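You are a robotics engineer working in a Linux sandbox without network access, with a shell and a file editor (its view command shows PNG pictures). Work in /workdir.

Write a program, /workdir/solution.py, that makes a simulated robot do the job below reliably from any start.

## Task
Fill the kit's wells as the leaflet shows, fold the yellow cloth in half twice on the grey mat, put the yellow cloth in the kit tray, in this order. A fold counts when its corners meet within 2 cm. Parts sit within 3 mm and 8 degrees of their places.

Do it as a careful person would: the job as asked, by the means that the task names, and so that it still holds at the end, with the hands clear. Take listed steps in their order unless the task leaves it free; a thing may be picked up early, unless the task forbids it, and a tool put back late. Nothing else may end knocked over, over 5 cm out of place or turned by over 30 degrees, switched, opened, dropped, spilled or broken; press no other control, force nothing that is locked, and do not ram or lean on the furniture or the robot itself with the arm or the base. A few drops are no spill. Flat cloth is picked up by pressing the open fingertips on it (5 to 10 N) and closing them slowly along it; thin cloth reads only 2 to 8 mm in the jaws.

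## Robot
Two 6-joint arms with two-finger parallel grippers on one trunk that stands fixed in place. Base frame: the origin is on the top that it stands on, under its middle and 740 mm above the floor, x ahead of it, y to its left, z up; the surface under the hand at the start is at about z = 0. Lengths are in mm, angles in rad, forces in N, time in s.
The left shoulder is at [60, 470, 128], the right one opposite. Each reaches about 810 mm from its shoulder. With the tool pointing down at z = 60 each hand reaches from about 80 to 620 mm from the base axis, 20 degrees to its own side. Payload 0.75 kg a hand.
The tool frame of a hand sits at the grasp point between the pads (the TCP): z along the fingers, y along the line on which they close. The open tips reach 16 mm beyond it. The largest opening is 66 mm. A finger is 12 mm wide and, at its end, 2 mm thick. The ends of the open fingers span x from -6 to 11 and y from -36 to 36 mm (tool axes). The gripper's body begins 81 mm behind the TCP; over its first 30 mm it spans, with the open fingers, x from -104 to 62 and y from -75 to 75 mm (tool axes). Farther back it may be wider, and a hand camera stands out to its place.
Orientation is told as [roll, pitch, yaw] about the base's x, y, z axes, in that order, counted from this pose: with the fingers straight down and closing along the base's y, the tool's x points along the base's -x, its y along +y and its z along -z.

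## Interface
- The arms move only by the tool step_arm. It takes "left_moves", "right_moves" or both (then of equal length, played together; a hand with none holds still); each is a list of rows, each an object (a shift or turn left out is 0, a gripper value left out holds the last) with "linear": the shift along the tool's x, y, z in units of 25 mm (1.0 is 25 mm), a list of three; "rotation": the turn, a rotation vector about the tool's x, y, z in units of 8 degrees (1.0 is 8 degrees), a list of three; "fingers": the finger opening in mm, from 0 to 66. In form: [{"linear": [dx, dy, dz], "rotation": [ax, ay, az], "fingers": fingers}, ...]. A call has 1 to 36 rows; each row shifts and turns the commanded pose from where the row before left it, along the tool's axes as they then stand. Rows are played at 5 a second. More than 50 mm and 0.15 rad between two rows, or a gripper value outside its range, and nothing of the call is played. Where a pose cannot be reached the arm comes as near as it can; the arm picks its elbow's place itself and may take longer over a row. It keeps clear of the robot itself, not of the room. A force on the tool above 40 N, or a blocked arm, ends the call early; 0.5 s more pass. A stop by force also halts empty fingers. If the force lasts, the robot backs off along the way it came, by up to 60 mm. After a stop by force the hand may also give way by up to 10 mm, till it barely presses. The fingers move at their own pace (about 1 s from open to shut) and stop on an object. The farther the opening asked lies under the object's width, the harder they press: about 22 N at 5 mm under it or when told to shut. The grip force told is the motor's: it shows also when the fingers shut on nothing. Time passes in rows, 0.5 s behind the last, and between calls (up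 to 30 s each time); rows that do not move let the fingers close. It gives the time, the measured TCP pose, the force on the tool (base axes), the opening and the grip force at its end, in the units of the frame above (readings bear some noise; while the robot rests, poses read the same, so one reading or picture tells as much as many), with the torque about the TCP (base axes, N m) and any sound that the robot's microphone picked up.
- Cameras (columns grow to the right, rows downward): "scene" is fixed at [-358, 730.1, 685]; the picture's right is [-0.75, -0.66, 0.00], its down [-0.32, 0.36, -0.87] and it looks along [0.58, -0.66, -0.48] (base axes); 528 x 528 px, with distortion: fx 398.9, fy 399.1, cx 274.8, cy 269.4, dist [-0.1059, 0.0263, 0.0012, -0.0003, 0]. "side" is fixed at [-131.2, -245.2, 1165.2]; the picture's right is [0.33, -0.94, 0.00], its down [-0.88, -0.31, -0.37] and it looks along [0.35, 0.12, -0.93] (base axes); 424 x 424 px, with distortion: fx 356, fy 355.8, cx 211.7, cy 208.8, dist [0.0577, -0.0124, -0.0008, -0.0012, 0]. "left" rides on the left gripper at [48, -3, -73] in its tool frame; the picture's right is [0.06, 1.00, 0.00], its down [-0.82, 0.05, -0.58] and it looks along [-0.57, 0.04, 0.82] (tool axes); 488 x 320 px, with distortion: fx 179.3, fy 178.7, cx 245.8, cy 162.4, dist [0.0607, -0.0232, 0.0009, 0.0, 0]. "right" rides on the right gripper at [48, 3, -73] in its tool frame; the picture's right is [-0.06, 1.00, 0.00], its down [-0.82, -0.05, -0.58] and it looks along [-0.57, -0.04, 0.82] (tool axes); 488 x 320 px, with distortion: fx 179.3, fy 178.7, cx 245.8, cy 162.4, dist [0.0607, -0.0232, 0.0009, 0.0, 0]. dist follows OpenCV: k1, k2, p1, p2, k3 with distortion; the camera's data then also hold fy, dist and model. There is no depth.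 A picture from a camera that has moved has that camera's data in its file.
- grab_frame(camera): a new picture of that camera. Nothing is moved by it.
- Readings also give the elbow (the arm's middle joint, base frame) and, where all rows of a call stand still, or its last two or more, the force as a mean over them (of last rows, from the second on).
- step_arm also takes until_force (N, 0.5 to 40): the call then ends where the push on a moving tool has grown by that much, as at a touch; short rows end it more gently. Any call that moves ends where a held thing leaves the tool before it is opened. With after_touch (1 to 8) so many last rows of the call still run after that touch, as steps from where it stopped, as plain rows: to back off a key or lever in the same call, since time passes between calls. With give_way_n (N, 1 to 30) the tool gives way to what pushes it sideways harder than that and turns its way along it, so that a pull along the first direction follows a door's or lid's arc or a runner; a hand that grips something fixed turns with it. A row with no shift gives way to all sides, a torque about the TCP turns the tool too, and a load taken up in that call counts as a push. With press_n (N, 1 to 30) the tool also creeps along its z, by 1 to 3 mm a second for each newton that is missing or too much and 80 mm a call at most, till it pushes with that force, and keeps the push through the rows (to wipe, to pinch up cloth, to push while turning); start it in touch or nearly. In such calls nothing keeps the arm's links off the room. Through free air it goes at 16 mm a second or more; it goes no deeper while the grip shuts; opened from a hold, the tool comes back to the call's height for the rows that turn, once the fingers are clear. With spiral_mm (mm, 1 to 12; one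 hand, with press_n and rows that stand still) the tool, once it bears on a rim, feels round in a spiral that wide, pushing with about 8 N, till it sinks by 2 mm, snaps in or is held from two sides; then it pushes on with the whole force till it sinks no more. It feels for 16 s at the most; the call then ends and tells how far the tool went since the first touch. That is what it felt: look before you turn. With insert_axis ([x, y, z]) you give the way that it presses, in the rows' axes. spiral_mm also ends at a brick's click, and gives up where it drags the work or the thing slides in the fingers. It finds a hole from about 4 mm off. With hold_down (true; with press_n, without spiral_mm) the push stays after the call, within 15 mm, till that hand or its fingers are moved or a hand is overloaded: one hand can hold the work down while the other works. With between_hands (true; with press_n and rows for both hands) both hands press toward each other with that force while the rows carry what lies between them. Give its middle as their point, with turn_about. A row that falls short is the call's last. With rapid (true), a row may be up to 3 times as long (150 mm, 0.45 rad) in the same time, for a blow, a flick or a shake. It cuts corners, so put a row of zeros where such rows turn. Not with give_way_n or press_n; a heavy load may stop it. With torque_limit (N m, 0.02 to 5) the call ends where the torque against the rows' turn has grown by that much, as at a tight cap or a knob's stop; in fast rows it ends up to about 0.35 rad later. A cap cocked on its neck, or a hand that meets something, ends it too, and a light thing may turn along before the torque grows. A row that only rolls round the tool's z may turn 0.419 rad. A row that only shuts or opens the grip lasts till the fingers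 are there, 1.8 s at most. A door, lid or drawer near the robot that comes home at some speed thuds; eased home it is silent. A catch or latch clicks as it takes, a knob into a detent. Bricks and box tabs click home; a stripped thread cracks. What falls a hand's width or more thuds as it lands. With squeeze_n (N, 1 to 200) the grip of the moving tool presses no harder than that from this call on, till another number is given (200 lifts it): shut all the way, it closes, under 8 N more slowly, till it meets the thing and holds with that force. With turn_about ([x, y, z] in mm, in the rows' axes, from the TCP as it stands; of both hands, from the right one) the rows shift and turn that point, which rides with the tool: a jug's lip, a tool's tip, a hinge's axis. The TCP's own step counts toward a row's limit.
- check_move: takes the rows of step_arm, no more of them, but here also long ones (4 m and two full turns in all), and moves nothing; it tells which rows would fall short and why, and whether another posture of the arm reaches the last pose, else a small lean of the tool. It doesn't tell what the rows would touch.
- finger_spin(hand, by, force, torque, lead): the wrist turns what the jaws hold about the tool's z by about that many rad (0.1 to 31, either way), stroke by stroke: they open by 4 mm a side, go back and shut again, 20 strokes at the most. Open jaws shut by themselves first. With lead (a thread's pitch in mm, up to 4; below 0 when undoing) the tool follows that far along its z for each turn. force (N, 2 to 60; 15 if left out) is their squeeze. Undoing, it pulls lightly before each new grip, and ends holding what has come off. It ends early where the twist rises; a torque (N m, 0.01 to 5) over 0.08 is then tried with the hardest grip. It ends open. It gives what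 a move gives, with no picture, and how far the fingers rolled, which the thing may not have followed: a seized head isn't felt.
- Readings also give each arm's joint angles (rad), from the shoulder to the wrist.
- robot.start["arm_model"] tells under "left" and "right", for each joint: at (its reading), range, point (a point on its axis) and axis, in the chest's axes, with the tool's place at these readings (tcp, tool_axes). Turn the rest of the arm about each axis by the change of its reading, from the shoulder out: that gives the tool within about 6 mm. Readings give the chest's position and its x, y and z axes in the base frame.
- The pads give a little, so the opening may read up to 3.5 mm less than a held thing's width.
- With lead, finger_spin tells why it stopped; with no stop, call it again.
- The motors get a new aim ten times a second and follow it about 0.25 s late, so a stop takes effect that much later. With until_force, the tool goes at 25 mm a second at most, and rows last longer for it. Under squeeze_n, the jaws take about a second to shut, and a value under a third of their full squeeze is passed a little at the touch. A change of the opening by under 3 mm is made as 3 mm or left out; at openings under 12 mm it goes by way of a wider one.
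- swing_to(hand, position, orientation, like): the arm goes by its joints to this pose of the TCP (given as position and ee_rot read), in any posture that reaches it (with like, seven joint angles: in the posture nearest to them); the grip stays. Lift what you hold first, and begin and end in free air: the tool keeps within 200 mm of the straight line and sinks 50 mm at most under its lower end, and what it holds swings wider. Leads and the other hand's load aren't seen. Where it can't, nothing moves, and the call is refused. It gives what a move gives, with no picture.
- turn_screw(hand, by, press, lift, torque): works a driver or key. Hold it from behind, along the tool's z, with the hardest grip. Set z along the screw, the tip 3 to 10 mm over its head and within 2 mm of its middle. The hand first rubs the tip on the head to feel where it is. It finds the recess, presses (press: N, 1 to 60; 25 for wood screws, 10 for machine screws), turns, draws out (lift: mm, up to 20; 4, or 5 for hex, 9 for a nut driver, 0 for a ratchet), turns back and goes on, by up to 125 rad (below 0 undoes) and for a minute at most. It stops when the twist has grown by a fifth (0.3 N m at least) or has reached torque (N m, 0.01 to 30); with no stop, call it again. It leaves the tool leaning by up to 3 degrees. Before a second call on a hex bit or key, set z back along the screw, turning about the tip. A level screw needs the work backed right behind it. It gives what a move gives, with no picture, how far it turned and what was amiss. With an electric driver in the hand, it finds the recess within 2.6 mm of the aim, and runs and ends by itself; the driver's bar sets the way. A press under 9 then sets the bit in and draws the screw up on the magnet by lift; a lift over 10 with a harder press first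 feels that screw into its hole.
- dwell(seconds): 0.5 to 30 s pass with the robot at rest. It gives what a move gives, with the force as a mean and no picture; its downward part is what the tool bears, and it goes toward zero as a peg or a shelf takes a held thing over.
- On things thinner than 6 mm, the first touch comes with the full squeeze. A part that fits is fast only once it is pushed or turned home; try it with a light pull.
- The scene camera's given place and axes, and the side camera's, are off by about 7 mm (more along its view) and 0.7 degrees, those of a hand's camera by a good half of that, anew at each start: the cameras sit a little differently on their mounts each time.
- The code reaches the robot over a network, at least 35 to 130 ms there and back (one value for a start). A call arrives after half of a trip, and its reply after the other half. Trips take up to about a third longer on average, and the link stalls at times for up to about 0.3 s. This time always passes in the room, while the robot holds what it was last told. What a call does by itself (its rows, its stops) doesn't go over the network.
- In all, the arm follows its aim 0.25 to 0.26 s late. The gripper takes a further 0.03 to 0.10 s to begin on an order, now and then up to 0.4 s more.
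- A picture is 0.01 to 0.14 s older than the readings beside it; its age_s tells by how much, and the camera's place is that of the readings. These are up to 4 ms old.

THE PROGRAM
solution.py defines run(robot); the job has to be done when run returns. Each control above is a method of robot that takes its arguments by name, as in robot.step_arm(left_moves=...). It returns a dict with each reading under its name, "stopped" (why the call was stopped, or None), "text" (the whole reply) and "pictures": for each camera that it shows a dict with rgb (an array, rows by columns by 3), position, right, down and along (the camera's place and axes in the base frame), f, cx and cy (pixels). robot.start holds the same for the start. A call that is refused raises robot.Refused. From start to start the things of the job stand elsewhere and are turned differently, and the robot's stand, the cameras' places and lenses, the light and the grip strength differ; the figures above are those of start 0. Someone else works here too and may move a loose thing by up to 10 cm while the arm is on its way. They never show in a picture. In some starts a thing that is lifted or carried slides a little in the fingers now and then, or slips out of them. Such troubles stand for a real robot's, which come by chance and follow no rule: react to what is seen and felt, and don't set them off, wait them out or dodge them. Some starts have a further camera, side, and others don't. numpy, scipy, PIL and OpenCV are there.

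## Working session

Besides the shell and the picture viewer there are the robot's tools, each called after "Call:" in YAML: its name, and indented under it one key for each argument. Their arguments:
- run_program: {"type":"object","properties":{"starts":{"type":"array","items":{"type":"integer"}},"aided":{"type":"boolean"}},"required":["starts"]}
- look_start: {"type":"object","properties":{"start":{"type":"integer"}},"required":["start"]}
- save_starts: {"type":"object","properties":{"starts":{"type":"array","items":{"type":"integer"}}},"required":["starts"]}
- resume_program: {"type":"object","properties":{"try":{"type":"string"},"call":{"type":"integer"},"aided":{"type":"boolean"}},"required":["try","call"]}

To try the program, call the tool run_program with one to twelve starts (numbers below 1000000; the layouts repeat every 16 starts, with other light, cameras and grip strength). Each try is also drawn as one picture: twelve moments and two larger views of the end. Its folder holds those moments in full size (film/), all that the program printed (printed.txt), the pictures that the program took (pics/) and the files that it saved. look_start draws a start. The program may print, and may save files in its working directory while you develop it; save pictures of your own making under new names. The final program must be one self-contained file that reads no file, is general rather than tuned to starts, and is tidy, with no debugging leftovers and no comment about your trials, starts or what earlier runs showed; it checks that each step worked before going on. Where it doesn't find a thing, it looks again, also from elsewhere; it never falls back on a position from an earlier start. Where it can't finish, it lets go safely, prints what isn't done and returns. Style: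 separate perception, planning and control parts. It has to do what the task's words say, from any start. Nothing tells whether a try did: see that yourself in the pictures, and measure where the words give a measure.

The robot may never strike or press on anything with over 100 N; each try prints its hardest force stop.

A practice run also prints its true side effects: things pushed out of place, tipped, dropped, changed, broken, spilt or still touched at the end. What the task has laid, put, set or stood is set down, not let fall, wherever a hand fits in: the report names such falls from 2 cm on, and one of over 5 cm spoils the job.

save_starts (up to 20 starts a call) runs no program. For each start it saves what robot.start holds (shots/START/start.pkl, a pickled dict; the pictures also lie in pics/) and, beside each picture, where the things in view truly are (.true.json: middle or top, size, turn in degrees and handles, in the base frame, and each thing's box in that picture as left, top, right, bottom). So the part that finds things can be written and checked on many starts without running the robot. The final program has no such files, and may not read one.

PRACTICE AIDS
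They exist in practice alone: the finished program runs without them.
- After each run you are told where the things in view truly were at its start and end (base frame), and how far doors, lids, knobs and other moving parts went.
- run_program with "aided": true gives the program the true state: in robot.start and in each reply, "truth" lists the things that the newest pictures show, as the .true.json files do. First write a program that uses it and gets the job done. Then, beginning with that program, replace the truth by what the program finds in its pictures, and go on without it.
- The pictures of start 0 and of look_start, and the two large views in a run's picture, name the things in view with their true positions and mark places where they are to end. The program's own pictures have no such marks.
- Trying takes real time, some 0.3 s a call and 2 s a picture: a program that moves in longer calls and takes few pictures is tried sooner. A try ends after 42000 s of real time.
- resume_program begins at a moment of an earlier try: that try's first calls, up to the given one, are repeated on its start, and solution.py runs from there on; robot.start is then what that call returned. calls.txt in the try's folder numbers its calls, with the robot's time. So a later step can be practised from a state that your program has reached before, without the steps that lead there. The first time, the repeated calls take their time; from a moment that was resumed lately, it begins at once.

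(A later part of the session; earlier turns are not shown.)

```bash
cd /workdir && cat src/55_cloth_plans.py
```

```text
# ======================================================================================
# Planning: sweeps with the cloth
# ======================================================================================

# How a hand may lean: about the line on which its fingers close, and toward the inner finger.
LEVEL_LEANS = grid([0, -7, 7, -14, 14, -21, 21, -28, 28], [0]) * DEG
FREE_LEANS = np.r_[grid([0, -7, 7, -14, 14, -21, 21, -28, 28, -38, 38, -50, 50], [0]), grid([0, -14, 14, -28, 28, -42, 42], [-18, 18]),
                   grid([0, -20, 20, -38, 38], [-38, 38])] * DEG
HOVER = 90.0
RELEASE_GAP, DRAW_OFF, PACKET_DRAW = 13.0, 24.0, 14.0
IMPOSSIBLE = -500


@dataclass
class Stop:
    """A place that the fingertips pass and the way from them in which the inner finger lies.

    The hand may turn from that way by play.  If it is to be level, both fingertips are equally high.
    """
    point: np.ndarray
    inner: np.ndarray
    play: float = 0.0
    level: bool = False


@dataclass
class Sweep:
    """The tool poses of one hand from its pinch to its release; side is that of the inner finger along the tool's y."""
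    poses: list
    surfaces: list
    side: int
    gap: float
    merit: float


def rate(room, ease=1.0):
    """What it costs to have this little room round an arm, and this little ease in its joints."""
    return room - 16 + 30 * np.minimum(ease - 0.3, 0) - 1e3 * ((room < 2) | (ease < 0.04))


class Choices:
    """All ways in which a hand can stand at each of its stops, and how good they are by room and reach."""

    def __init__(self, arm, scene, stops, gap, side):
        self.side, self.gap, self.stages = side, gap, []
        for stop in stops:
            body = tips = hand_points(gap if stop is stops[0] else 8)
            if stop is stops[-1] and self.stages:
                body = np.r_[body, hand_points(RELEASE_GAP + 5)[::2] - side * DRAW_OFF * Y]
            leans = FREE_LEANS if self.stages and not stop.level else LEVEL_LEANS
            stances = np.array([(*lean, turn) for lean in leans for turn in {0, -stop.play, stop.play}])
            yaw = bearing(side * stop.inner) - np.pi / 2
            poses = [tool_pose(stop.point, yaw + turn, pitch, -side * toward) * Pose(-TIP) for pitch, toward, turn in stances]
            lowest = 0.1 if self.stages else stop.point[2] + 0.1
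            poses = [pose.shifted(max(lowest - pose(tips)[:, 2].min(), 0) * Z) for pose in poses]
            joints = np.array([arm.joints(pose) for pose in poses])
            ease = np.array([arm.margin(q) for q in joints])
            kept = np.flatnonzero(ease >= min(0.04, ease.max()))
            poses, surfaces = [poses[index] for index in kept], np.float32([arm.surfaces(q, body) for q in joints[kept]])
            merit = rate(self.room(scene, surfaces), ease[kept]) - 5 * norm(stances[kept] * [1, 1.5, 3])
            if not self.stages:
                above = [arm.joints(pose.shifted(HOVER * Z)) for pose in poses]
                merit += rate(self.room(scene, np.array([arm.surfaces(q, body) for q in above])), np.array([arm.margin(q) for q in above])) / 2
                merit -= 20 * stances[kept, 0] ** 2
            good = np.argsort(-merit)[:40]
            self.stages.append(([poses[index] for index in good], joints[kept][good], surfaces[good], merit[good], stances[kept, 0][good]))

    @staticmethod
    def room(scene, surfaces):
        return room_for(scene, np.maximum(surfaces[:, 0], [-np.inf, -np.inf, 0]))

    def best(self, stiffness, others=None):
        """The best sweep, if twisting the cloth costs stiffness and the other arm has these surfaces at the stops."""
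        totals, trails, last = np.zeros(1), [[]], None
        for index, (_, joints, surfaces, merit, pitches) in enumerate(self.stages):
            if others is not None:
                merit = merit + rate(room_beside(others[index], surfaces))
            table = totals[:, None] + merit
            if last is not None:
                steps = abs(last[0][:, None] - joints)[..., 3:].max(-1)
                table = table - 6 * steps - 1e3 * (steps > 2.6) - stiffness * abs(last[1][:, None] - pitches)
            totals, trails, last = table.max(0), [trails[before] + [choice] for choice, before in enumerate(table.argmax(0))], (joints, pitches)
        chosen = list(zip(self.stages, trails[totals.argmax()]))
        return Sweep([stage[0][choice] for stage, choice in chosen], [stage[2][choice] for stage, choice in chosen],
                     self.side, self.gap, totals.max())


def merit_of(sweeps):
    return sum(sweep.merit for sweep in sweeps.values())


def best_sweeps(arms, scene, stops, gap, stiffness):
    """The best way to take one hand, or both together, through their stops, leaning as room and reach need."""
    choices = {name: [Choices(arms[name], scene, own, gap, side) for side in (1, -1)] for name, own in stops.items()}

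    def best(name, others=None):
        return max((choice.best(stiffness, others) for choice in choices[name]), key=lambda sweep: sweep.merit)

    alone = {name: best(name) for name in stops}
    if len(stops) == 1 or merit_of(alone) < IMPOSSIBLE:
        return alone
    plans = []
    for first, second in itertools.permutations(stops):
        plan = {first: best(first, [[stop.point + np.outer(np.arange(0, 240, 20), Z)] * 2 for stop in stops[second]])}
        for name, other in ((second, first), (first, second), (second, first)):
            plan[name] = best(name, plan[other].surfaces)
        plans.append(plan)
    return max(plans, key=merit_of)


def is_clear_between(arms, scene, sweeps):
    """Whether there is room and reach on the legs from stop to stop too."""
    paths = joint_paths(arms, {name: sweep.poses for name, sweep in sweeps.items()}, 200)
    surfaces = {name: np.array([arms[name].surfaces(q, hand_points(8)) for q in path]) for name, path in paths.items()}
    if len(sweeps) == 2 and min(room_beside(*pair) for pair in zip(*surfaces.values())) <= 0:
        return False
    return all(Choices.room(scene, surfaces[name]).min() > 0 and min(map(arms[name].margin, path)) > -0.1 for name, path in paths.items())


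def plan_sweeps(arms, scene, stops, gap, stiffness=0.0):
    """The sweeps through the stops; None if there is no room or reach for them."""
    for part in ({name: own[:1] for name, own in stops.items()}, stops):
        sweeps = best_sweeps(arms, scene, part, gap, stiffness)
        if merit_of(sweeps) < IMPOSSIBLE:
            return None
    if not is_clear_between(arms, scene, sweeps):
        LOG("not clear between")
        return None
    return sweeps


# ======================================================================================
# Planning: what to do with the cloth
# ======================================================================================

SPREAD_GAP, FOLD_GAP, ARCH_GAP, STOW_GAP = 42, 44, 62, 38
ARCH_DRAW, ARCH_HEIGHTS, ARCH_SINK = 45, {"right": 22, "left": 13}, 0
LAYER = 3.0
# Where the folded edge is laid, the best place first, and the way there: x in that place's frame, z, and a swerve in degrees.
STRIP_PLACES = [placed(x, y, -37 * DEG) * Pose(50 * X) for x, y in ((210, 112), (212, 124), (198, 112), (200, 126), (225, 124))]
STRIP_WAY = [(-178, 155, 0), (-158, 129, 0), (-113, 117, 0), (-22, 26, 0), (0, 7, 0)]
PACKET_PLACES = [placed(x, y, yaw * DEG) for x, y, yaw in ((182, 58, -128), (190, 55, -135), (172, 72, -135), (195, 70, -128), (172, 58, -150))]
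PACKET_WAY = [(-190, 155, -20), (-170, 129, -20), (-133, 116, 0), (-48, 25, 0), (-30, 11, 0), (0, 9, 0)]
BEHIND_FOLD = -57 * X
OPENING_PLACE = np.array([230.0, 140.0, 0.0])


@dataclass
class Move:
    """Something to do with the cloth: the hands' sweeps, where its middle will lie then, and how hard the fingertips press at first."""
    kind: str
    sweeps: dict
    middle: np.ndarray
    force: float

    @property
    def is_drag(self):
        """Whether the cloth is only drawn over the table, from one stop to another."""
        return all(len(sweep.poses) == 2 for sweep in self.sweeps.values())

    @property
    def summit(self):
        """The number of the highest stop, at which the cloth is left a moment to come to rest."""
        return int(np.argmax([pose(TIP)[2] for pose in next(iter(self.sweeps.values())).poses]))


def turning(start, end, share):
    return heading(bearing(start) + share * wrap(bearing(end) - bearing(start)))


def line_across(start, end):
    """A frame midway between two points with its y toward the second, and half their distance."""
    return placed(*(start + end)[:2] / 2, bearing(np.cross(end - start, Z))), norm(end - start) / 2


def middle_line(outline, way):
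    """The same for the line that halves the cloth across this way."""
    tips = outline.quad(way)
    return line_across(*(tips[[0, 3]] + tips[[1, 2]]) / 2)


def gate_of(scene):
    """A frame in the gap between the mast and the nearest part in its well, with its x on the way into the tray's bay."""
    part = min(PARTS, key=lambda part: norm(scene.tray(part.well.p)))
    well = at_height(scene.tray(part.well.p), 0)
    return line_across(ROBOT_FOOTPRINTS[0][2] * unit(well), well - part.radius * unit(well))[0]


def edge_options(outline, creased):
    """Pairs of corners to lift the cloth by, anticlockwise, those first that are likeliest to be the ends of one of its edges.

    Each comes with whether that is sure, which it isn't near the creased places.
    """
    corners, options = outline.corners(), []
    merits = {corner: corner.merit * all(norm((corner.tip - place)[:2]) > 70 for place in creased) for corner in corners}
    for first, second in itertools.permutations(corners, 2):
        edge, way = outline.edge(first, second), unit(second.tip - first.tip)
        if len(edge) <= len(outline.points) / 2 and 225 < norm(second.tip - first.tip) < 345:
            passed = max([c.merit for c in corners if 0 < (c.place - first.place) % len(outline.points) < len(edge) + 30], default=0)
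            bow = abs(np.cross(edge - first.tip, way)[:, 2]).max()
            straight, whole = np.exp(-(bow / 30) ** 2), np.exp(-((norm(np.diff(edge, axis=0)).sum() - CLOTH_SIDE) / 30) ** 2)
            sure = min(merits[first], merits[second]) > 0.45 + 0.2 * way[1] and bow < 24 and whole > 0.5
            options.append((merits[first] + merits[second] + straight + whole - 0.5 * passed + sure * (3 - way[1] / 2), first, second, sure))
    return [option[1:] for option in sorted(options, key=lambda option: -option[0])]


def spread_stops(pinches, place):
    """Stops that lift the cloth till it hangs from both hands, and lay it out along a frame's x, with the held edge tucked in at its origin."""
    way = np.sign(place.R[0, 0])
    ends = np.array([pinches[name].point for name in ("right", "left")])
    across, half, stops = unit(ends[1] - ends[0]), norm(ends[1] - ends[0]) / 2, {}
    inner = np.sign(pinches["left"].inner @ np.cross(across, Z)) * way * place.R[:, 0]
    path = [(-268, 300), (-258, 240), (-215, 218), (-113, 105), (-40, 25), (0, 6)]
    for name, side in (("right", -1), ("left", 1)):
        pinch = pinches[name]
        halfway = (ends.mean(0) + place(path[0][0] * X)) / 2 + side * (half - 3) * turning(across, way * place.R[:, 1], 0.5)
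        stops[name] = [pinch, Stop(pinch.point - side * 3 * across + 70 * Z, pinch.inner, 20 * DEG),
                       Stop(halfway + 220 * Z, turning(pinch.inner, inner, 0.5), 20 * DEG)]
        stops[name] += [Stop(place([x, way * side * half, z]), inner) for x, z in path]
    return stops


def folding_stops(line, spots, place, way):
    """Stops that pinch the cloth at spots along a frame's y, lift it till its halves hang together, and lay it down by a way to a place.

    Its free end brushes the table in passing and so trails flat, and the rest comes down drawn tight.
    With a swerve the left hand starts farther back, turned by that angle about the right one, and so brushes longer.
    """
    stops = {}
    for name, y in spots.items():
        slack = y - np.sign(y)
        stops[name] = [Stop(line(y * Y), -line.R[:, 0]), Stop(line([0, slack, 153]), -line.R[:, 0])]
        for x, z, swerve in way:
            frame = place * placed(x, spots["right"], swerve * DEG)
            stops[name].append(Stop(frame([0, slack - spots["right"], z]), -frame.R[:, 0], level=z < 30))
    return stops


def skimming(layers):
    """How far above the table the fingertips begin to feel for the top one of so many layers."""
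    return (layers + 0.4 * bool(layers)) * LAYER * Z


def in_a_row(made, kind):
    return len(list(itertools.takewhile(lambda move: move.startswith(kind), made[::-1])))


class ClothPlanner:
    """Gives the moves for which there is room and reach, the best first."""

    def __init__(self, arms, scene):
        self.arms, self.scene = arms, scene
        far_edge = grid([132], np.linspace(-170, 170, 12), [5])
        squares = [placed(x, 165, 0) for x in range(255, 210, -5)]
        self.square = next((square for square in squares if room_for(scene, square(far_edge)) > 10), squares[-1])

    def next_moves(self, outline, folds, spoilt, made, left_at):
        """Moves that bring the job on from so many folds, or undo spoilt ones.

        made lists the kinds of move so far, and left_at is where the fingers last let go.
        """
        if spoilt:
            is_strip = outline.shape()[0][-1] > 0.75 * CLOTH_SIDE
            yield from self.openings(outline) if is_strip else self.peels(outline)
            yield from self.shifts(outline, OPENING_PLACE)
        elif folds:
            yield from self.second_folds(outline) if folds == 1 else self.stows(outline) if made[-1] in ("smooth", "stow") else self.smoothings(outline)
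            yield from self.shifts(outline, (STRIP_PLACES, PACKET_PLACES)[folds - 1][0](BEHIND_FOLD))
        elif outline.has_folds(0, np.clip(1.5 * (len(made) - 7), 0, 12)):
            yield from self.first_folds(outline)
        if spoilt or not folds:
            yield from self.opening_moves(outline, made, left_at)

    def opening_moves(self, outline, made, left_at):
        pulled, slid, share = in_a_row(made, "pull"), in_a_row(made, "slide"), outline.area / CLOTH_SIDE ** 2
        if (in_a_row(made, "spread") and share > 0.75) or (0 < slid < 3 and share < 0.95):
            way = 1 if made[-1].endswith("near") else -1
            for sign in (1, -1):
                yield from itertools.islice(self.unrollings(outline, sign * way), 1)
        pulls = self.pulls(outline, left_at[-1] if pulled else np.inf)
        if len(made) < 2 or (share > 0.9 and pulled < 4):
            yield from itertools.islice(pulls, 1)
        for first, second, sure in edge_options(outline, [] if pulled or slid else left_at)[:5]:
            if (sure and share > 0.4) or pulled >= 5:
                LOG("EDGE", sure, [(c.tip[:2], WHICH(c)) for c in (first, second)])
                yield from itertools.islice(self.spreads(outline, [first.tip, second.tip], 0 if sure else 3), 1)
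        yield from pulls

    def moves(self, kind, stops, middle, gap, force, stiffness=20):
        """The move through these stops, or none if it can't be made."""
        sweeps = plan_sweeps(self.arms, self.scene, stops, gap, stiffness)
        return [Move(kind, sweeps, middle, force)] if sweeps else []

    def drags(self, kind, point, shift, middle):
        """Moves that draw a point of the cloth along under the shut fingertips of either hand."""
        for name, yaw in itertools.product(self.arms, np.array([0, 90, 45, -45]) * DEG):
            yield from self.moves(kind, {name: [Stop(place, heading(yaw), level=True) for place in (point, point + shift)]}, middle, 0, 6)

    def lies_free(self, points, margin):
        """Whether these points are on the mat and clear of all things."""
        return room_for(self.scene, points + margin * Z) > margin and (abs(self.scene.mat.inverse()(points)[:, :2]) <= MAT_HALF[:2] + 1).all()

    def pull_options(self, outline, last):
        """Corners and shifts to draw them outward by, those first that take up most slack and leave the cloth nearest to its place."""
        corners, options = outline.outer_corners(), []
        for index, corner in enumerate(corners):
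            others = np.roll([other.tip for other in corners], -index, 0)[1:]
            spans, full = norm(corner.tip - others), (CLOTH_SIDE - 4) * np.sqrt([1, 2, 1])
            ways = unit(np.linspace(unit(corner.tip - others[0]), unit(corner.tip - others[2]), 9))
            for shift in (ways[:, None] * np.arange(30, 340, 15)[:, None]).reshape(-1, 3):
                goal = corner.tip + shift
                drawn = norm(goal - others)
                tips = np.r_[[goal], goal + np.minimum(drawn, full)[:, None] * unit(others - goal)]
                taken_up = np.minimum(drawn - spans, np.maximum(np.minimum(4 * (full - spans - 6), 1.2 * (full - spans) + 30), 0))
                merit = taken_up @ [1, 0.5, 1] * (0.6 + 0.4 * corner.merit) * (0.4 if norm(corner.tip - last) < 60 else 1)
                (x, y, _), middle = self.square.inverse()([goal, tips.mean(0)])
                merit -= norm(middle * [1, 0.6, 0]) ** 2 / 60 + (abs(x) - 0.75 * abs(y)) ** 2 / 80 + 0.05 * norm(shift)
                if x < 146 and y < 222:
                    options.append((merit, corner, shift, tips))
        for _, corner, shift, tips in sorted(options, key=lambda option: -option[0]):
            trail = np.r_[np.linspace(tips, np.roll(tips, 1, 0), 12).reshape(-1, 3), np.linspace(corner.tip, tips[0], 12)]
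            if room_for(self.scene, trail + 6 * Z) > 6 and self.lies_free(tips[:1], 6):
                yield corner, shift

    def pulls(self, outline, last):
        """Moves that draw a corner outward over the table."""
        for corner, shift in itertools.islice(self.pull_options(outline, last), 0, 90, 3):
            point = outline.foothold(corner.tip, corner.inward, 12)
            if point is not None:
                LOG("PULL", corner.tip, shift, WHICH(corner), round(norm(point - corner.tip)))
                yield from itertools.islice(self.drags("pull", point, shift, self.square(-20 * X)), 1)

    def shifts(self, outline, goal):
        """Moves that draw the folded cloth to a goal by its leading edge."""
        shift = goal - outline.centre
        lead = outline.points[(unit(outline.points - outline.centre) @ shift).argmax()]
        return self.drags("shift", lead - 25 * unit(shift), shift, goal) if norm(shift) > 25 else []

    def spreads(self, outline, tips, layers):
        """Moves that lift the cloth by a pair of corners and lay it out, away from the robot or toward it.

        Where there may be several layers, they skim the top one, a little farther in.
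        """
        inner = np.cross(Z, unit(tips[1] - tips[0]))
        points = [outline.foothold(tip, inner, SPREAD_GAP + 14 * bool(layers)) for tip in tips]
        if any(point is None for point in points) or norm(points[0] - points[1]) < 190:
            return
        options = [("spread away", ("right", "left"), placed(103, 0, 0))]
        options += [("spread near", ("left", "right"), placed(x, y, np.pi)) for x, y in ((-155, 40), (-145, 30), (-130, 30), (-120, 10))]
        for kind, names, place in options:
            pinches = {name: Stop(point + skimming(layers), inner, 15 * DEG * bool(layers)) for name, point in zip(names, points)}
            place = self.square * place
            if unit(pinches["left"].point - pinches["right"].point)[1] > -0.2:
                yield from self.moves(kind, spread_stops(pinches, place), place(-130 * X), SPREAD_GAP, 0 if layers else 5, stiffness=0)

    def unrollings(self, outline, way):
        """Moves that draw the spread cloth away (way 1) or near (-1), so that a tuck in the trailing edge rolls out."""
        edge, _ = line_across(*outline.quad(way * X)[1:3])
        for shift in grid([65, 50], [0, 20, -20, 40, -40, 60, -60], [0]) @ edge.R.T:
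            if self.lies_free(outline.points[::10] + shift, 4):
                stops = [Stop(edge(-25 * X) + step, edge.R[:, 1]) for step in (0, shift)]
                yield from self.moves("slide away" if way > 0 else "slide near", {"left": stops}, outline.centre + shift, 60, 6)

    def openings(self, outline):
        """Moves that spread a strip out again by the corners of its top layer."""
        along = outline.long_way(Y)
        left, right = outline.quad(np.cross(Z, along))[1:3]
        return itertools.islice(self.spreads(outline, [left - 26 * along, right + 26 * along], 2), 1)

    def peels(self, outline):
        """Moves that skim the packet's top layer at its free end and draw it away from the fold, which so rolls open."""
        gate, tray = gate_of(self.scene), self.scene.tray
        end = line_across(*outline.quad(gate.R[:, 0])[[0, 3]])[0]
        in_tray = (abs(tray.inverse()(end(42 * X))) < TRAY_RIM).all()
        start = end([42, 0, TRAY_FLOOR * in_tray]) + skimming(4)
        if in_tray:
            via = [Stop(gate([x, 0, 62]), gate.R[:, 0], 15 * DEG) for x in (40, -25)]
            options = [(via, gate * Pose(x * X)) for x in (-240, -210, -180)]
        else:
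            ways = heading(np.array([80, 72, 88, 64, 96, 110]) * DEG)
            options = [([], placed(*(start + 310 * way)[:2], bearing(-way))) for way in ways]
            options = [option for option in options if room_for(self.scene, option[1](grid(np.arange(-50, 300, 10), [-80, 80], [8]))) > 8]
        for via, place in options:
            stops = [Stop(start, end.R[:, 0], 15 * DEG), Stop(start + end.R @ [-15, 0, 38], end.R[:, 0], 15 * DEG)] + via
            stops += [Stop(place([x, 0, z]), place.R[:, 0], 15 * DEG) for x, z in ((-25, 45), (0, 10))]
            yield from self.moves("peel", {"right" if in_tray else "left": stops}, place(110 * X), SPREAD_GAP, 0)

    def first_folds(self, outline):
        """Moves that pinch the flat cloth at both ends of its middle line, and lay it down as a strip."""
        line, half = middle_line(outline, X)
        for place in STRIP_PLACES:
            stops = folding_stops(line, {"right": 20 - half, "left": half - 20}, place, STRIP_WAY)
            yield from self.moves("first fold", stops, place(BEHIND_FOLD), FOLD_GAP, 8)

    def second_folds(self, outline):
        """Moves that pinch both layers of the strip at the ends of its middle line, and lay it down as a packet that faces the gate."""
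        line, half = middle_line(outline, outline.long_way(gate_of(self.scene).R[:, 0]))
        for place in PACKET_PLACES:
            stops = folding_stops(line * Pose(ARCH_DRAW * Y), {"right": half - 14, "left": 18 - half}, place, PACKET_WAY)
            for name, (first, *_) in stops.items():
                stops[name][:1] = [Stop(first.point + shift, first.inner, level=True) for shift in (-ARCH_DRAW * line.R[:, 1], ARCH_HEIGHTS[name] * Z)]
            yield from self.moves("second fold", stops, place(BEHIND_FOLD), FOLD_GAP, 8)

    def clasps(self, kind, outline, way, middle):
        """Moves that take the packet by its raised fold and draw it along a way, so low that it never hangs."""
        tips = outline.quad(gate_of(self.scene).R[:, 0])
        back, edge = (tips[0] + tips[3]) / 2, line_across(*tips[1:3])[0]
        for deeper, height, force in ((0, 5, 0), (8, 0, 7), (8, 0, 9)):
            point = edge([edge.inverse()(back)[0] + 124 + (STOW_GAP - deeper) / 2, 0, height])
            stops = [Stop(point, -edge.R[:, 0]), Stop(point + edge.R @ [5, 0, 25], -edge.R[:, 0])] + way
            yield from self.moves(kind, {"right": stops}, middle, STOW_GAP + deeper, force)

    def smoothings(self, outline):
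        """Moves that draw the packet a little way over the mat, so that its layers even out and tucked corners open."""
        place = gate_of(self.scene) * Pose([-55, -10, 0])
        way = [Stop(place([x, 0, z]), -place.R[:, 0], 12 * DEG, level=z < 20) for x, z in ((-20, 28), (0, 10))]
        return self.clasps("smooth", outline, way, place(BEHIND_FOLD))

    def stows(self, outline):
        """Moves that draw the packet over the rim into the tray's bay."""
        gate, tray = gate_of(self.scene), self.scene.tray
        way = [Stop(gate([x, 0, z]), -gate.R[:, 0]) for x, z in ((-25, 53), (40, 58))]
        way += [Stop(tray(point), tray.R @ heading(turn * DEG), level=point[2] < 40) for point, turn in
                (((-42, 55, 58), 75), ((-38, -10, 48), 90), ((-34, -42, 30), 90), ((-32, -62, TRAY_FLOOR + 10), 90))]
        return self.clasps("stow", outline, way, at_height(tray(-32 * X), 0))


def cloth_lookouts(arm, spot, spread):
    """Tool poses from which a hand's camera sees the table round a spot, strip by strip, from as nearly above as it can."""
    toward = np.sign(arm.shoulder[1])
    poses = []
    for x, y in np.array([(-0.45, 0.95), (0.45, 0.3), (-0.45, -0.3), (0.45, -0.95)]) * [spread, toward * spread]:
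        target = at_height(spot, 0) + [x, y, 0]
        options = (gaze(arm, target + [0, toward * 70, height] + back * unit((arm.shoulder - target) * [1, 1, 0]), target, -toward * 90 * DEG)
                   for back in (0, 40, -40, 80, -80, 120, 170, 230, 300) for height in (330, 290))
        poses += itertools.islice((pose for pose in options if arm.margin(arm.joints(pose)) > 0.06), 1)
    return poses


def gaze(arm, eye, spot, yaw):
    """A tool pose with the camera at eye that has a spot in the part of its picture that the fingers leave free."""
    level = tool_pose([0, 0, 0], yaw).R
    sight, wanted = level @ unit([-0.25, 0, 1]), unit(spot - eye)
    R = rotation(unit(np.cross(sight, wanted)) * np.arccos(sight @ wanted)) @ level
    return Pose(eye - R @ arm.mount.p, R)
```

```bash
cd /workdir && cat src/60_control.py src/45_find_cloth.py
```

```text
# ======================================================================================
# Control: moving the hands
# ======================================================================================

ROW_SHIFT, ROW_TURN, MOST_ROWS = 25.0, 8 * DEG, 36
OTHER = {"left": "right", "right": "left"}
OUT_OF_REACH = "out of reach"
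PARKS = {"left": tool_pose([300, 400, 230], -60 * DEG), "right": tool_pose([260, -330, 230], 45 * DEG)}


class Hand:
    """One arm as it is driven: where it is, and what it has been told.

    The joints stop short of their aim by their friction and hang below it by the arm's weight, so
    the pose that is commanded leads the wanted one by both.
    """

    PLAY = np.array([4.5, 8, 8, 0.5, 1, 5]) * 1e-3
    GIVE = np.array([0, 2.2, 3.2, 13, 13, 0]) * 1e-6

    def __init__(self, name, start):
        self.name = name
        self.arm = Arm(start["arm_model"][name], np.array(start["chest position"]))
        self.take(start)
        self.arm.mount = self.read.inverse() * View(start["pictures"][name]).read_pose
        self.command = self.read
        self.lead, self.bias = np.zeros(6), np.zeros(6)
        self.aim, self.push = self.joints, 0.0

    def take(self, reply):
        roll, pitch, yaw = reply[self.name + "_ee_rot"]
        self.read = tool_pose(reply[self.name + "_position"], yaw, pitch, roll)
        self.joints = self.arm.read_joints(self.read)
        self.gap = reply[self.name + "_finger_gap"]
        self.holds = reply[self.name + "_gripper_force"] > 4 and self.gap > 0.7
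        self.force = np.array(reply[self.name + "_wrist_force"])

    @property
    def pose(self):
        """Where the tool truly is."""
        return self.arm.true_pose(self.joints)

    @property
    def goal(self):
        """Where the tool was last meant to be."""
        return self.arm.true_pose(self.aim)

    @property
    def surfaces(self):
        return self.arm.surfaces(self.joints, hand_points(self.gap))

    def sag(self, q):
        return np.array([0, 0.002 + 0.018 * self.arm.levers(q)[0], 0.010, 0, 0, 0])

    def give(self, q):
        """How far the joints give way to the force with which the fingertips are to push on the table."""
        if not self.push:
            return 0
        heights = np.array([self.arm.read_pose(q + step)(TIP)[2] for step in 1e-3 * np.eye(6)]) - self.arm.read_pose(q)(TIP)[2]
        return self.GIVE * self.push * heights * 1e3

    def row_to(self, q):
        """The row that brings the joints from their last aim to q, or as far toward it as a row can."""
        self.lead = np.clip(self.lead + 5 * (q - self.aim), -self.PLAY, self.PLAY)
        self.aim = q
        step = self.command.inverse() * self.arm.read_pose(self.arm.within_reach(q + self.lead + self.bias - self.sag(q) - self.give(q)))
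        shift, turn = step.p, rotation_vector(step.R)
        share = 1 / max(norm(shift) / 49.5, norm(turn) / 0.148, 1)
        self.command = self.command * Pose(share * shift, rotation(share * turn))
        return {"linear": (share * shift / ROW_SHIFT).tolist(), "rotation": (share * turn / ROW_TURN).tolist()}

    def restart(self, command):
        """Goes on from where the joints are, the robot's commanded pose being this one."""
        self.command, self.aim = command, self.joints
        self.lead, self.bias = np.zeros(6), np.zeros(6)

    def go_on(self):
        """Goes on after the robot has made the pose in which it rests its commanded one."""
        self.command, self.aim, self.bias = self.read, self.joints, self.sag(self.joints)

    def accept(self):
        """Takes the place where the joints have come to rest as their aim, without moving them."""
        self.bias = self.arm.read_joints(self.command) - self.joints - self.lead + self.sag(self.joints)
        self.aim = self.joints


class Driver:
    """Plays paths of true tool poses on the robot and takes pictures."""

    def __init__(self, robot):
        self.robot = robot
        self.hands = {name: Hand(name, robot.start) for name in ("left", "right")}
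        self.arms = {name: hand.arm for name, hand in self.hands.items()}

    def take(self, reply):
        for hand in self.hands.values():
            hand.take(reply)
        return reply

    def look(self, camera):
        view = View(self.robot.grab_frame(camera=camera)["pictures"][camera])
        if camera in self.hands:
            hand = self.hands[camera]
            view.hand, view.gap = camera, hand.gap
            view.joints = hand.arm.read_joints(view.read_pose * hand.arm.mount.inverse())
            view.pose = hand.arm.true_pose(view.joints) * hand.arm.true_mount()
            view.hide_fingers(hand.arm.true_mount())
            view.hide_small(self.hands[OTHER[camera]].surfaces[0], 16)
        return view

    def synchronise(self, name):
        """Makes the commanded pose known again, by a swing to where the hand is."""
        hand = self.hands[name]
        hand.restart(hand.arm.read_pose(hand.arm.within_reach(hand.joints - hand.sag(hand.joints))))
        angles = Rotation.from_matrix(hand.command.R @ POINTING_DOWN).as_euler("xyz")
        try:
            self.take(self.robot.swing_to(hand=name, position=hand.command.p.tolist(), orientation=angles.tolist()))
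        except self.robot.Refused:
            LOG("refused sync")

    def play(self, paths, gaps=None, **options):
        """Plays lists of joint angles, one for each row, and gives why that was stopped, if it was.

        gaps gives a hand's opening, or a list of openings for the rows.
        """
        count = max(len(path) for path in paths.values())
        for first in range(0, count, MOST_ROWS):
            moves, commanded = {}, {}
            for name, path in paths.items():
                hand, rows = self.hands[name], []
                commanded[name] = [hand.command]
                for index in range(first, min(first + MOST_ROWS, count)):
                    rows.append(hand.row_to(path[min(index, len(path) - 1)]))
                    commanded[name].append(hand.command)
                    if gaps and name in gaps:
                        openings = np.atleast_1d(gaps[name])
                        rows[-1]["fingers"] = float(np.clip(openings[min(index, len(openings) - 1)], 0, FULL_GAP))
                moves[name + "_moves"] = rows
            reply = self.take(self.robot.step_arm(**moves, **options))
            stopped = reply["stopped"]
            if stopped:
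                for name in paths:
                    hand = self.hands[name]
                    if "on the row's line" in stopped:
                        hand.restart(nearest_on_path(commanded[name], hand.read.p))
                    else:
                        hand.go_on()
                return stopped
            short = [name for name in paths if any(key.startswith(name + " hand out of reach") for key in reply)]
            for name in short:
                LOG("SHORT", [v for k, v in reply.items() if "out of reach" in k])
                self.synchronise(name)
            if short:
                return OUT_OF_REACH
        return None

    def move(self, routes, speed=200.0, gaps=None, rest=0, **options):
        """Moves hands together along straight lines through poses, and waits rest rows."""
        routes = {name: [self.hands[name].goal] + (route if isinstance(route, list) else [route]) for name, route in routes.items()}
        paths = joint_paths(self.arms, routes, speed)
        return self.play({name: path + path[-1:] * rest for name, path in paths.items()}, gaps, **options)

    def swing(self, scene, name, pose, gap):
        """Takes a hand that stands free to a pose, keeping clear of all things and of the other arm."""
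        hand = self.hands[name]
        for _ in range(3):
            rows = free_swing(hand.arm, scene, hand.aim, hand.arm.joints(pose), hand_points(max(gap, hand.gap)), self.hands[OTHER[name]].surfaces)
            if self.play({name: rows}, {name: gap}) in (None, OUT_OF_REACH):
                return
            self.move({name: hand.goal.shifted(25 * Z)}, speed=60)
        raise Hindered("a hand met something")

    def settle(self, goals, point=TIP, tolerance=0.6, tries=3, upright=0.3):
        """Corrects hands that stand free near their goals till a point of the tool is within tolerance; its height counts by upright."""
        for _ in range(tries):
            off = {}
            for name, goal in goals.items():
                self.hands[name].accept()
                miss = self.hands[name].pose(point) - goal(point)
                if norm(miss * [1, 1, upright]) > tolerance:
                    off[name] = goal if upright else goal.shifted(np.clip(miss[2], -3, 3) * Z)
            if not off:
                return
            self.move(off, speed=20)

    def grip(self, gaps, **options):
        """Opens or shuts fingers where the hands stand."""
        self.take(self.robot.step_arm(**{name + "_moves": [{"fingers": float(gap)}] for name, gap in gaps.items()}, **options))

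    def shut_slowly(self, names, last=0):
        """Shuts hands in small steps where they stand, to a last opening."""
        first = max(self.hands[name].gap for name in names)
        rows = [{"fingers": float(gap)} for gap in np.r_[np.linspace(first, max(last, 13), 2 + int((first - last) / 7))[1:], last, last]]
        if self.take(self.robot.step_arm(**{name + "_moves": rows for name in names}))["stopped"]:
            for name in names:
                self.hands[name].go_on()
            self.slide_fingers(dict.fromkeys(names, 0), last)

    def slide_fingers(self, sides, gap, **options):
        """Opens or shuts hands slowly, moving each so that its finger on one side (1 or -1, along y) stays put, or rises to keep the other up."""
        hands = {name: self.hands[name] for name in sides}
        starts = {name: (hand.goal, hand.gap) for name, hand in hands.items()}

        def pose_at(name, opening):
            start, first = starts[name]
            shift = sides[name] * (first - opening) / 2 * start.R[:, 1]
            return start.shifted(shift + max(-2 * shift[2], 0) * (opening > first) * Z)

        for _ in range(4):
            ends = {name: np.maximum([hand.gap, gap], 13) for name, hand in hands.items()}
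            count = 2 + int(max(np.ptp(pair) for pair in ends.values()) / 5.5)
            openings = {name: np.r_[np.linspace(*ends[name], count)[int(hand.gap > 13):], gap, gap] for name, hand in hands.items()}
            paths = {name: [hand.arm.joints(pose_at(name, opening)) for opening in openings[name]] for name, hand in hands.items()}
            if not self.play(paths, openings, **options):
                return

    def press(self, names, force):
        """Pushes fingertips that have just been set on the table down with a force."""
        for name in names:
            hand = self.hands[name]
            hand.aim, hand.push = hand.arm.joints(hand.goal.shifted(np.clip(hand.pose(TIP)[2] - 1, 0, 3) * Z)), force
        self.play({name: [self.hands[name].aim] * 2 for name in names})

    def relax(self):
        for hand in self.hands.values():
            hand.push = 0.0

    def retire(self):
        """Sets down what the hands hold, opens them and takes them clear of all things."""
        self.relax()
        for name, hand in self.hands.items():
            self.synchronise(name)
            if hand.holds:
                self.move({name: hand.goal.shifted(-hand.goal(TIP)[2] * Z)}, speed=22, until_force=6)
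                self.grip({name: min(hand.gap + 15, FULL_GAP)})
            self.move({name: hand.goal.shifted(max(150 - hand.goal.p[2], 0) * Z)}, speed=80)


class Worker:
    """Moves one hand about among the things on the table."""

    def __init__(self, driver, scene, name):
        self.driver, self.scene, self.name = driver, scene, name
        self.hand = driver.hands[name]
        self.load = np.zeros((0, 3))

    def move(self, route, gap=None, **options):
        return self.driver.move({self.name: route}, gaps=None if gap is None else {self.name: gap}, **options)

    def travel(self, goal, gap=None, without=()):
        """Brings the hand over all things to the goal, or as near above it as there is room."""
        body = np.r_[hand_points(gap or self.hand.gap), hand_points(self.hand.gap), self.load]
        route = route_over(self.hand.arm, self.scene, self.hand.goal, goal, body, 14, without)
        if route[0].p[2] > self.hand.goal.p[2] + 3:
            self.move(route[0], speed=120)
        return self.move(route[1:], gap)

    def look_round(self, spots, gap=None, without=()):
        """Views of these spots of the table, each from two sides and from above all parts."""
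        views = []
        for spot in spots:
            for pose in lookouts(self.hand.arm, spot):
                self.travel(pose, gap, without)
                views.append(self.driver.look(self.name))
        return views


# ======================================================================================
# Perception: the cloth
# ======================================================================================

# For no fold, one and two: the least and the greatest lengths of the sides, the greatest skew in degrees and the greatest stray.
FOLDED_SHAPES = [(286, 312, 4, 10.5), ([138, 138, 280, 280], [156, 156, 312, 312], 5, 14), (134, 158.5, 4.7, 7)]


@dataclass(eq=False)
class Corner:
    """A corner of the cloth's outline: its tip, the way into it, how much it looks like one of the cloth's own, and its place on the outline."""
    tip: np.ndarray
    inward: np.ndarray
    merit: float
    place: int


class Outline:
    """The outline of the cloth within a square round a spot, each place as the views from most nearly above show it."""

    def __init__(self, views, scene, spot, half, cell, height=1.5):
        self.origin, count = at_height(spot, height) - [half, half, 0], int(2 * half / cell)
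        axis = (np.arange(count) + 0.5) * cell - 0.5
        points = self.origin + np.stack(np.meshgrid(axis, axis, [0]), -1)[:, :, 0]
        values, weights = [], []
        for view in views:
            pixels, sight = view.project(points).astype(np.float32), points - view.pose.p
            values.append(cv2.remap(view.yellowness, pixels, None, cv2.INTER_LINEAR))
            weights.append(view.lookup(view.hidden, pixels)[1] * (300 * sight[..., 2] / norm(sight) ** 2) ** 16)
        best = np.max(weights, 0)
        value = np.average(values, 0, np.array(weights) + 1e-30)
        value[(best == 0) | (abs(scene.leaflet.inverse()(points)) < LEAFLET_HALF + 9 * Z).all(-1)] = 0
        size = (int(count * cell),) * 2
        self.unseen = cv2.copyMakeBorder(cv2.resize(np.uint8(best == 0), size)[1:-1, 1:-1], 1, 1, 1, 1, cv2.BORDER_CONSTANT, value=1)
        sheen = (value > 0.18) & (abs(scene.mat.inverse()(points)) < MAT_HALF + [-8, -8, 99]).all(-1)
        value = np.maximum(value, 0.6 * cv2.erode(np.uint8(sheen), np.ones((3, 3)), iterations=int(4 / cell)))
        mask = np.uint8(cv2.resize(value.astype(np.float32), size, interpolation=cv2.INTER_CUBIC) > 0.45)
        contours = cv2.findContours(mask, cv2.RETR_EXTERNAL, cv2.CHAIN_APPROX_NONE)[0]
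        contour = max(contours, key=cv2.contourArea, default=np.zeros((1, 1, 2), np.int32))
        self.area = cv2.contourArea(contour)
        self.mask = cv2.drawContours(np.zeros_like(mask), [contour], 0, 1, -1)
        self.centre = self.origin * [1, 1, 0] + np.r_[np.argwhere(self.mask).mean(0)[::-1], 0]
        self.points = self.origin * [1, 1, 0] + self.evened(contour[::-1, 0])
        self.sure = self.at(cv2.dilate(self.unseen, np.ones((7, 7))), self.points) == 0

    @staticmethod
    def evened(contour):
        """Points 1 mm apart on a closed line of cells."""
        line = gaussian_filter1d(contour.astype(float), 1, axis=0, mode="wrap")
        line = np.r_[line, line[:1]]
        run = np.r_[0, np.cumsum(norm(np.diff(line, axis=0)))]
        steps = np.arange(0, max(run[-1], 1))
        return np.c_[np.interp(steps, run, line[:, 0]), np.interp(steps, run, line[:, 1]), 0 * steps]

    def at(self, image, points):
        cells = np.clip(np.rint(points - self.origin).astype(int), 0, len(image) - 1)
        return image[cells[..., 1], cells[..., 0]]

    def along(self, place, steps):
        return self.points[(place + np.asarray(steps)) % len(self.points)]

    def corners(self):
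        """The outline's outward corners, anticlockwise: the sharp ones, and those whose tip is tucked in."""
        places, found = np.arange(len(self.points)), []
        for step, corner_at in ((12, self.sharp_corner), (40, self.blunt_corner)):
            ahead, behind = (unit(self.along(places, sign * step) - self.points) for sign in (1, -1))
            opening = np.arctan2(np.cross(ahead, behind)[:, 2], (ahead * behind).sum(1)) % (2 * np.pi)
            sharpest = (opening == minimum_filter1d(opening, 7 + 2 * step, mode="wrap")) & (opening < 150 * DEG)
            found += map(corner_at, np.flatnonzero(sharpest & minimum_filter1d(self.sure, 31, mode="wrap")))
        kept = []
        for corner in sorted(found, key=lambda corner: -corner.merit):
            if all(norm(self.points[corner.place] - self.points[other.place]) > 28 for other in kept):
                kept.append(corner)
        return sorted(kept, key=lambda corner: corner.place)

    def outer_corners(self):
        """Four different corners that lie far out along the diagonals, anticlockwise from the near right one; the cloth's own go first."""
        ways = heading((np.arange(4) - 1.5) * np.pi / 2)
        corners = self.corners() + [self.sharp_corner(place) for place in (self.points @ ways.T).argmax(0)]
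        tips = np.array([corner.tip for corner in corners])
        merits = tips @ ways.T + [[50 * corner.merit] for corner in corners]
        fours = itertools.product(*np.argsort(-merits, 0)[:5].T)
        return [corners[index] for index in max(fours, key=lambda four: merits[four, range(4)].sum() - 1e3 * (pdist(tips[list(four)]) < 30).sum())]

    def arms_at(self, place, first, last):
        """The outline's two stretches on either side of a place: their middles and ways, the angle between them and how crooked they are."""
        arms = np.array([self.along(place, sign * np.arange(first, last)) for sign in (1, -1)])
        half = (last - first) // 2
        middles, ways = arms.mean(1), unit(arms[:, half:].mean(1) - arms[:, :half].mean(1))
        angle = np.arctan2(np.cross(*ways)[2], ways[0] @ ways[1]) % (2 * np.pi)
        return middles, ways, angle, abs(np.cross(arms - middles[:, None], ways[:, None])[..., 2]).mean()

    def sharp_corner(self, place):
        middles, ways, angle, crooked = self.arms_at(place, 4, 27)
        blunt = abs(np.cross(self.points[place] - middles, ways)[:, 2]).mean()
        merit = np.exp(-((angle - 88 * DEG) / (30 * DEG)) ** 2 - (crooked / 0.8) ** 2 - (blunt / 3.5) ** 2)
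        return Corner(self.points[place], unit(ways.sum(0)), merit, place)

    def blunt_corner(self, place):
        middles, ways, angle, crooked = self.arms_at(place, 30, 90)
        if abs(angle - 88 * DEG) > 45 * DEG:
            return self.sharp_corner(place)
        tip = middles[0] + ways[0] * np.cross(middles[1] - middles[0], ways[1])[2] / np.sin(angle)
        merit = 0.6 * np.exp(-((angle - 85 * DEG) / (30 * DEG)) ** 2 - (crooked / 2) ** 2 - (norm(self.points - tip).min() / 25) ** 2)
        return Corner(tip, unit(ways.sum(0)), merit, place) if merit > 0.1 else self.sharp_corner(place)

    def edge(self, first, second):
        """The outline from one corner on to another."""
        return np.r_[[first.tip], self.along(first.place, np.arange(30, (second.place - first.place) % len(self.points) - 29)), [second.tip]]

    def foothold(self, tip, inner, gap):
        """The place nearest to a corner at which both fingertips, open by gap along inner, stand on the cloth; None if there is none."""
        axes = np.array([inner, np.cross(Z, inner)])
        steps = grid(np.arange(10, 75, 1.5), np.arange(-54, 55, 1.5))
        feet = np.r_[[(-gap / 2 - 7, 0)], grid([-gap / 2, gap / 2], [-13, 13])] @ axes
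        steps = steps[self.at(self.mask, tip + steps[:, None] @ axes + feet).all(1)]
        return tip + steps[(abs(steps) @ [2.5, 1]).argmin()] @ axes if len(steps) else None

    def side_line(self, start, end):
        """The straight line, in homogeneous form, that fits the outline between two of its corners."""
        x, y, _ = placed(*start[:2], bearing(end - start)).inverse()(self.points).T
        near = self.points[(abs(y) < 25) & (x > 15) & (x < norm(end - start) - 15)]
        along_x, along_y, x, y = cv2.fitLine(np.float32(np.r_[near, [start, end]][:, :2]), cv2.DIST_HUBER, 0, 0.01, 0.001).ravel().astype(float)
        return np.cross([x, y, 1], [along_x, along_y, 0])

    def quad(self, way):
        """The points in which the lines of the four sides meet, anticlockwise, the first side running most nearly in this way."""
        turn = cv2.minAreaRect(self.points[:, :2].astype(np.float32))[2] * DEG
        tips = self.points[(self.points @ heading(turn + (np.arange(4) + 0.5) * np.pi / 2).T).argmax(0)]
        lines = np.array([self.side_line(*ends) for ends in zip(tips, np.roll(tips, -1, 0))])
        meets = np.cross(np.roll(lines, 1, 0), lines)
        tips = np.nan_to_num(meets / (meets[:, 2:] + 1e-9)) * [1, 1, 0]
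        return np.roll(tips, -(unit(np.roll(tips, -1, 0) - tips) @ way).argmax(), 0)

    def long_way(self, toward):
        """The way in which the quad's longer sides run, the one of the two that leads more toward another."""
        tips = self.quad(X)
        along = unit(max(tips[[1, 2]].sum(0) - tips[[0, 3]].sum(0), tips[[2, 3]].sum(0) - tips[[0, 1]].sum(0), key=norm))
        return along * np.sign(along @ toward)

    def shape(self):
        """The lengths of the quad's sides from the shortest up, how far its corners are from square, and how far the outline strays from it."""
        tips = self.quad(X)
        sides = np.roll(tips, -1, 0) - tips
        beyond = np.cross(self.points[:, None] - tips, unit(sides))[..., 2]
        return np.sort(norm(sides)), np.arcsin(abs((unit(sides) * np.roll(unit(sides), 1, 0)).sum(1)).max()), abs(beyond.max(1)).max()

    def has_folds(self, folds, slack=0.0):
        """Whether the outline is that of the cloth lying flat after so many folds in half, to within some slack."""
        sides, skew, stray = self.shape()
        least, most, most_skew, most_stray = FOLDED_SHAPES[folds]
        return (sides > np.subtract(least, slack)).all() and (sides < most).all() and skew < (most_skew + slack / 4) * DEG and stray < most_stray + slack

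    def lies_in_bay(self, tray):
        x, y, _ = tray.inverse()(self.points).T
        return -TRAY_RIM[0] < x.min() and x.max() < FOAM_FRONT + 8 and abs(y).max() < TRAY_RIM[1]

    def has_moved(self, view):
        """Whether a view shows bare table well inside the outline."""
        inside = np.argwhere(cv2.erode(self.mask, np.ones((21, 21)))[::4, ::4])[:, ::-1] * 4
        values, seen = view.lookup(view.yellowness, view.project(self.origin + np.c_[inside, np.zeros(len(inside))]))
        LOG("bare", seen.sum(), (values[seen] < 0.12).sum())
        return (values[seen] < 0.12).sum() > 25 + 0.03 * seen.sum()
```

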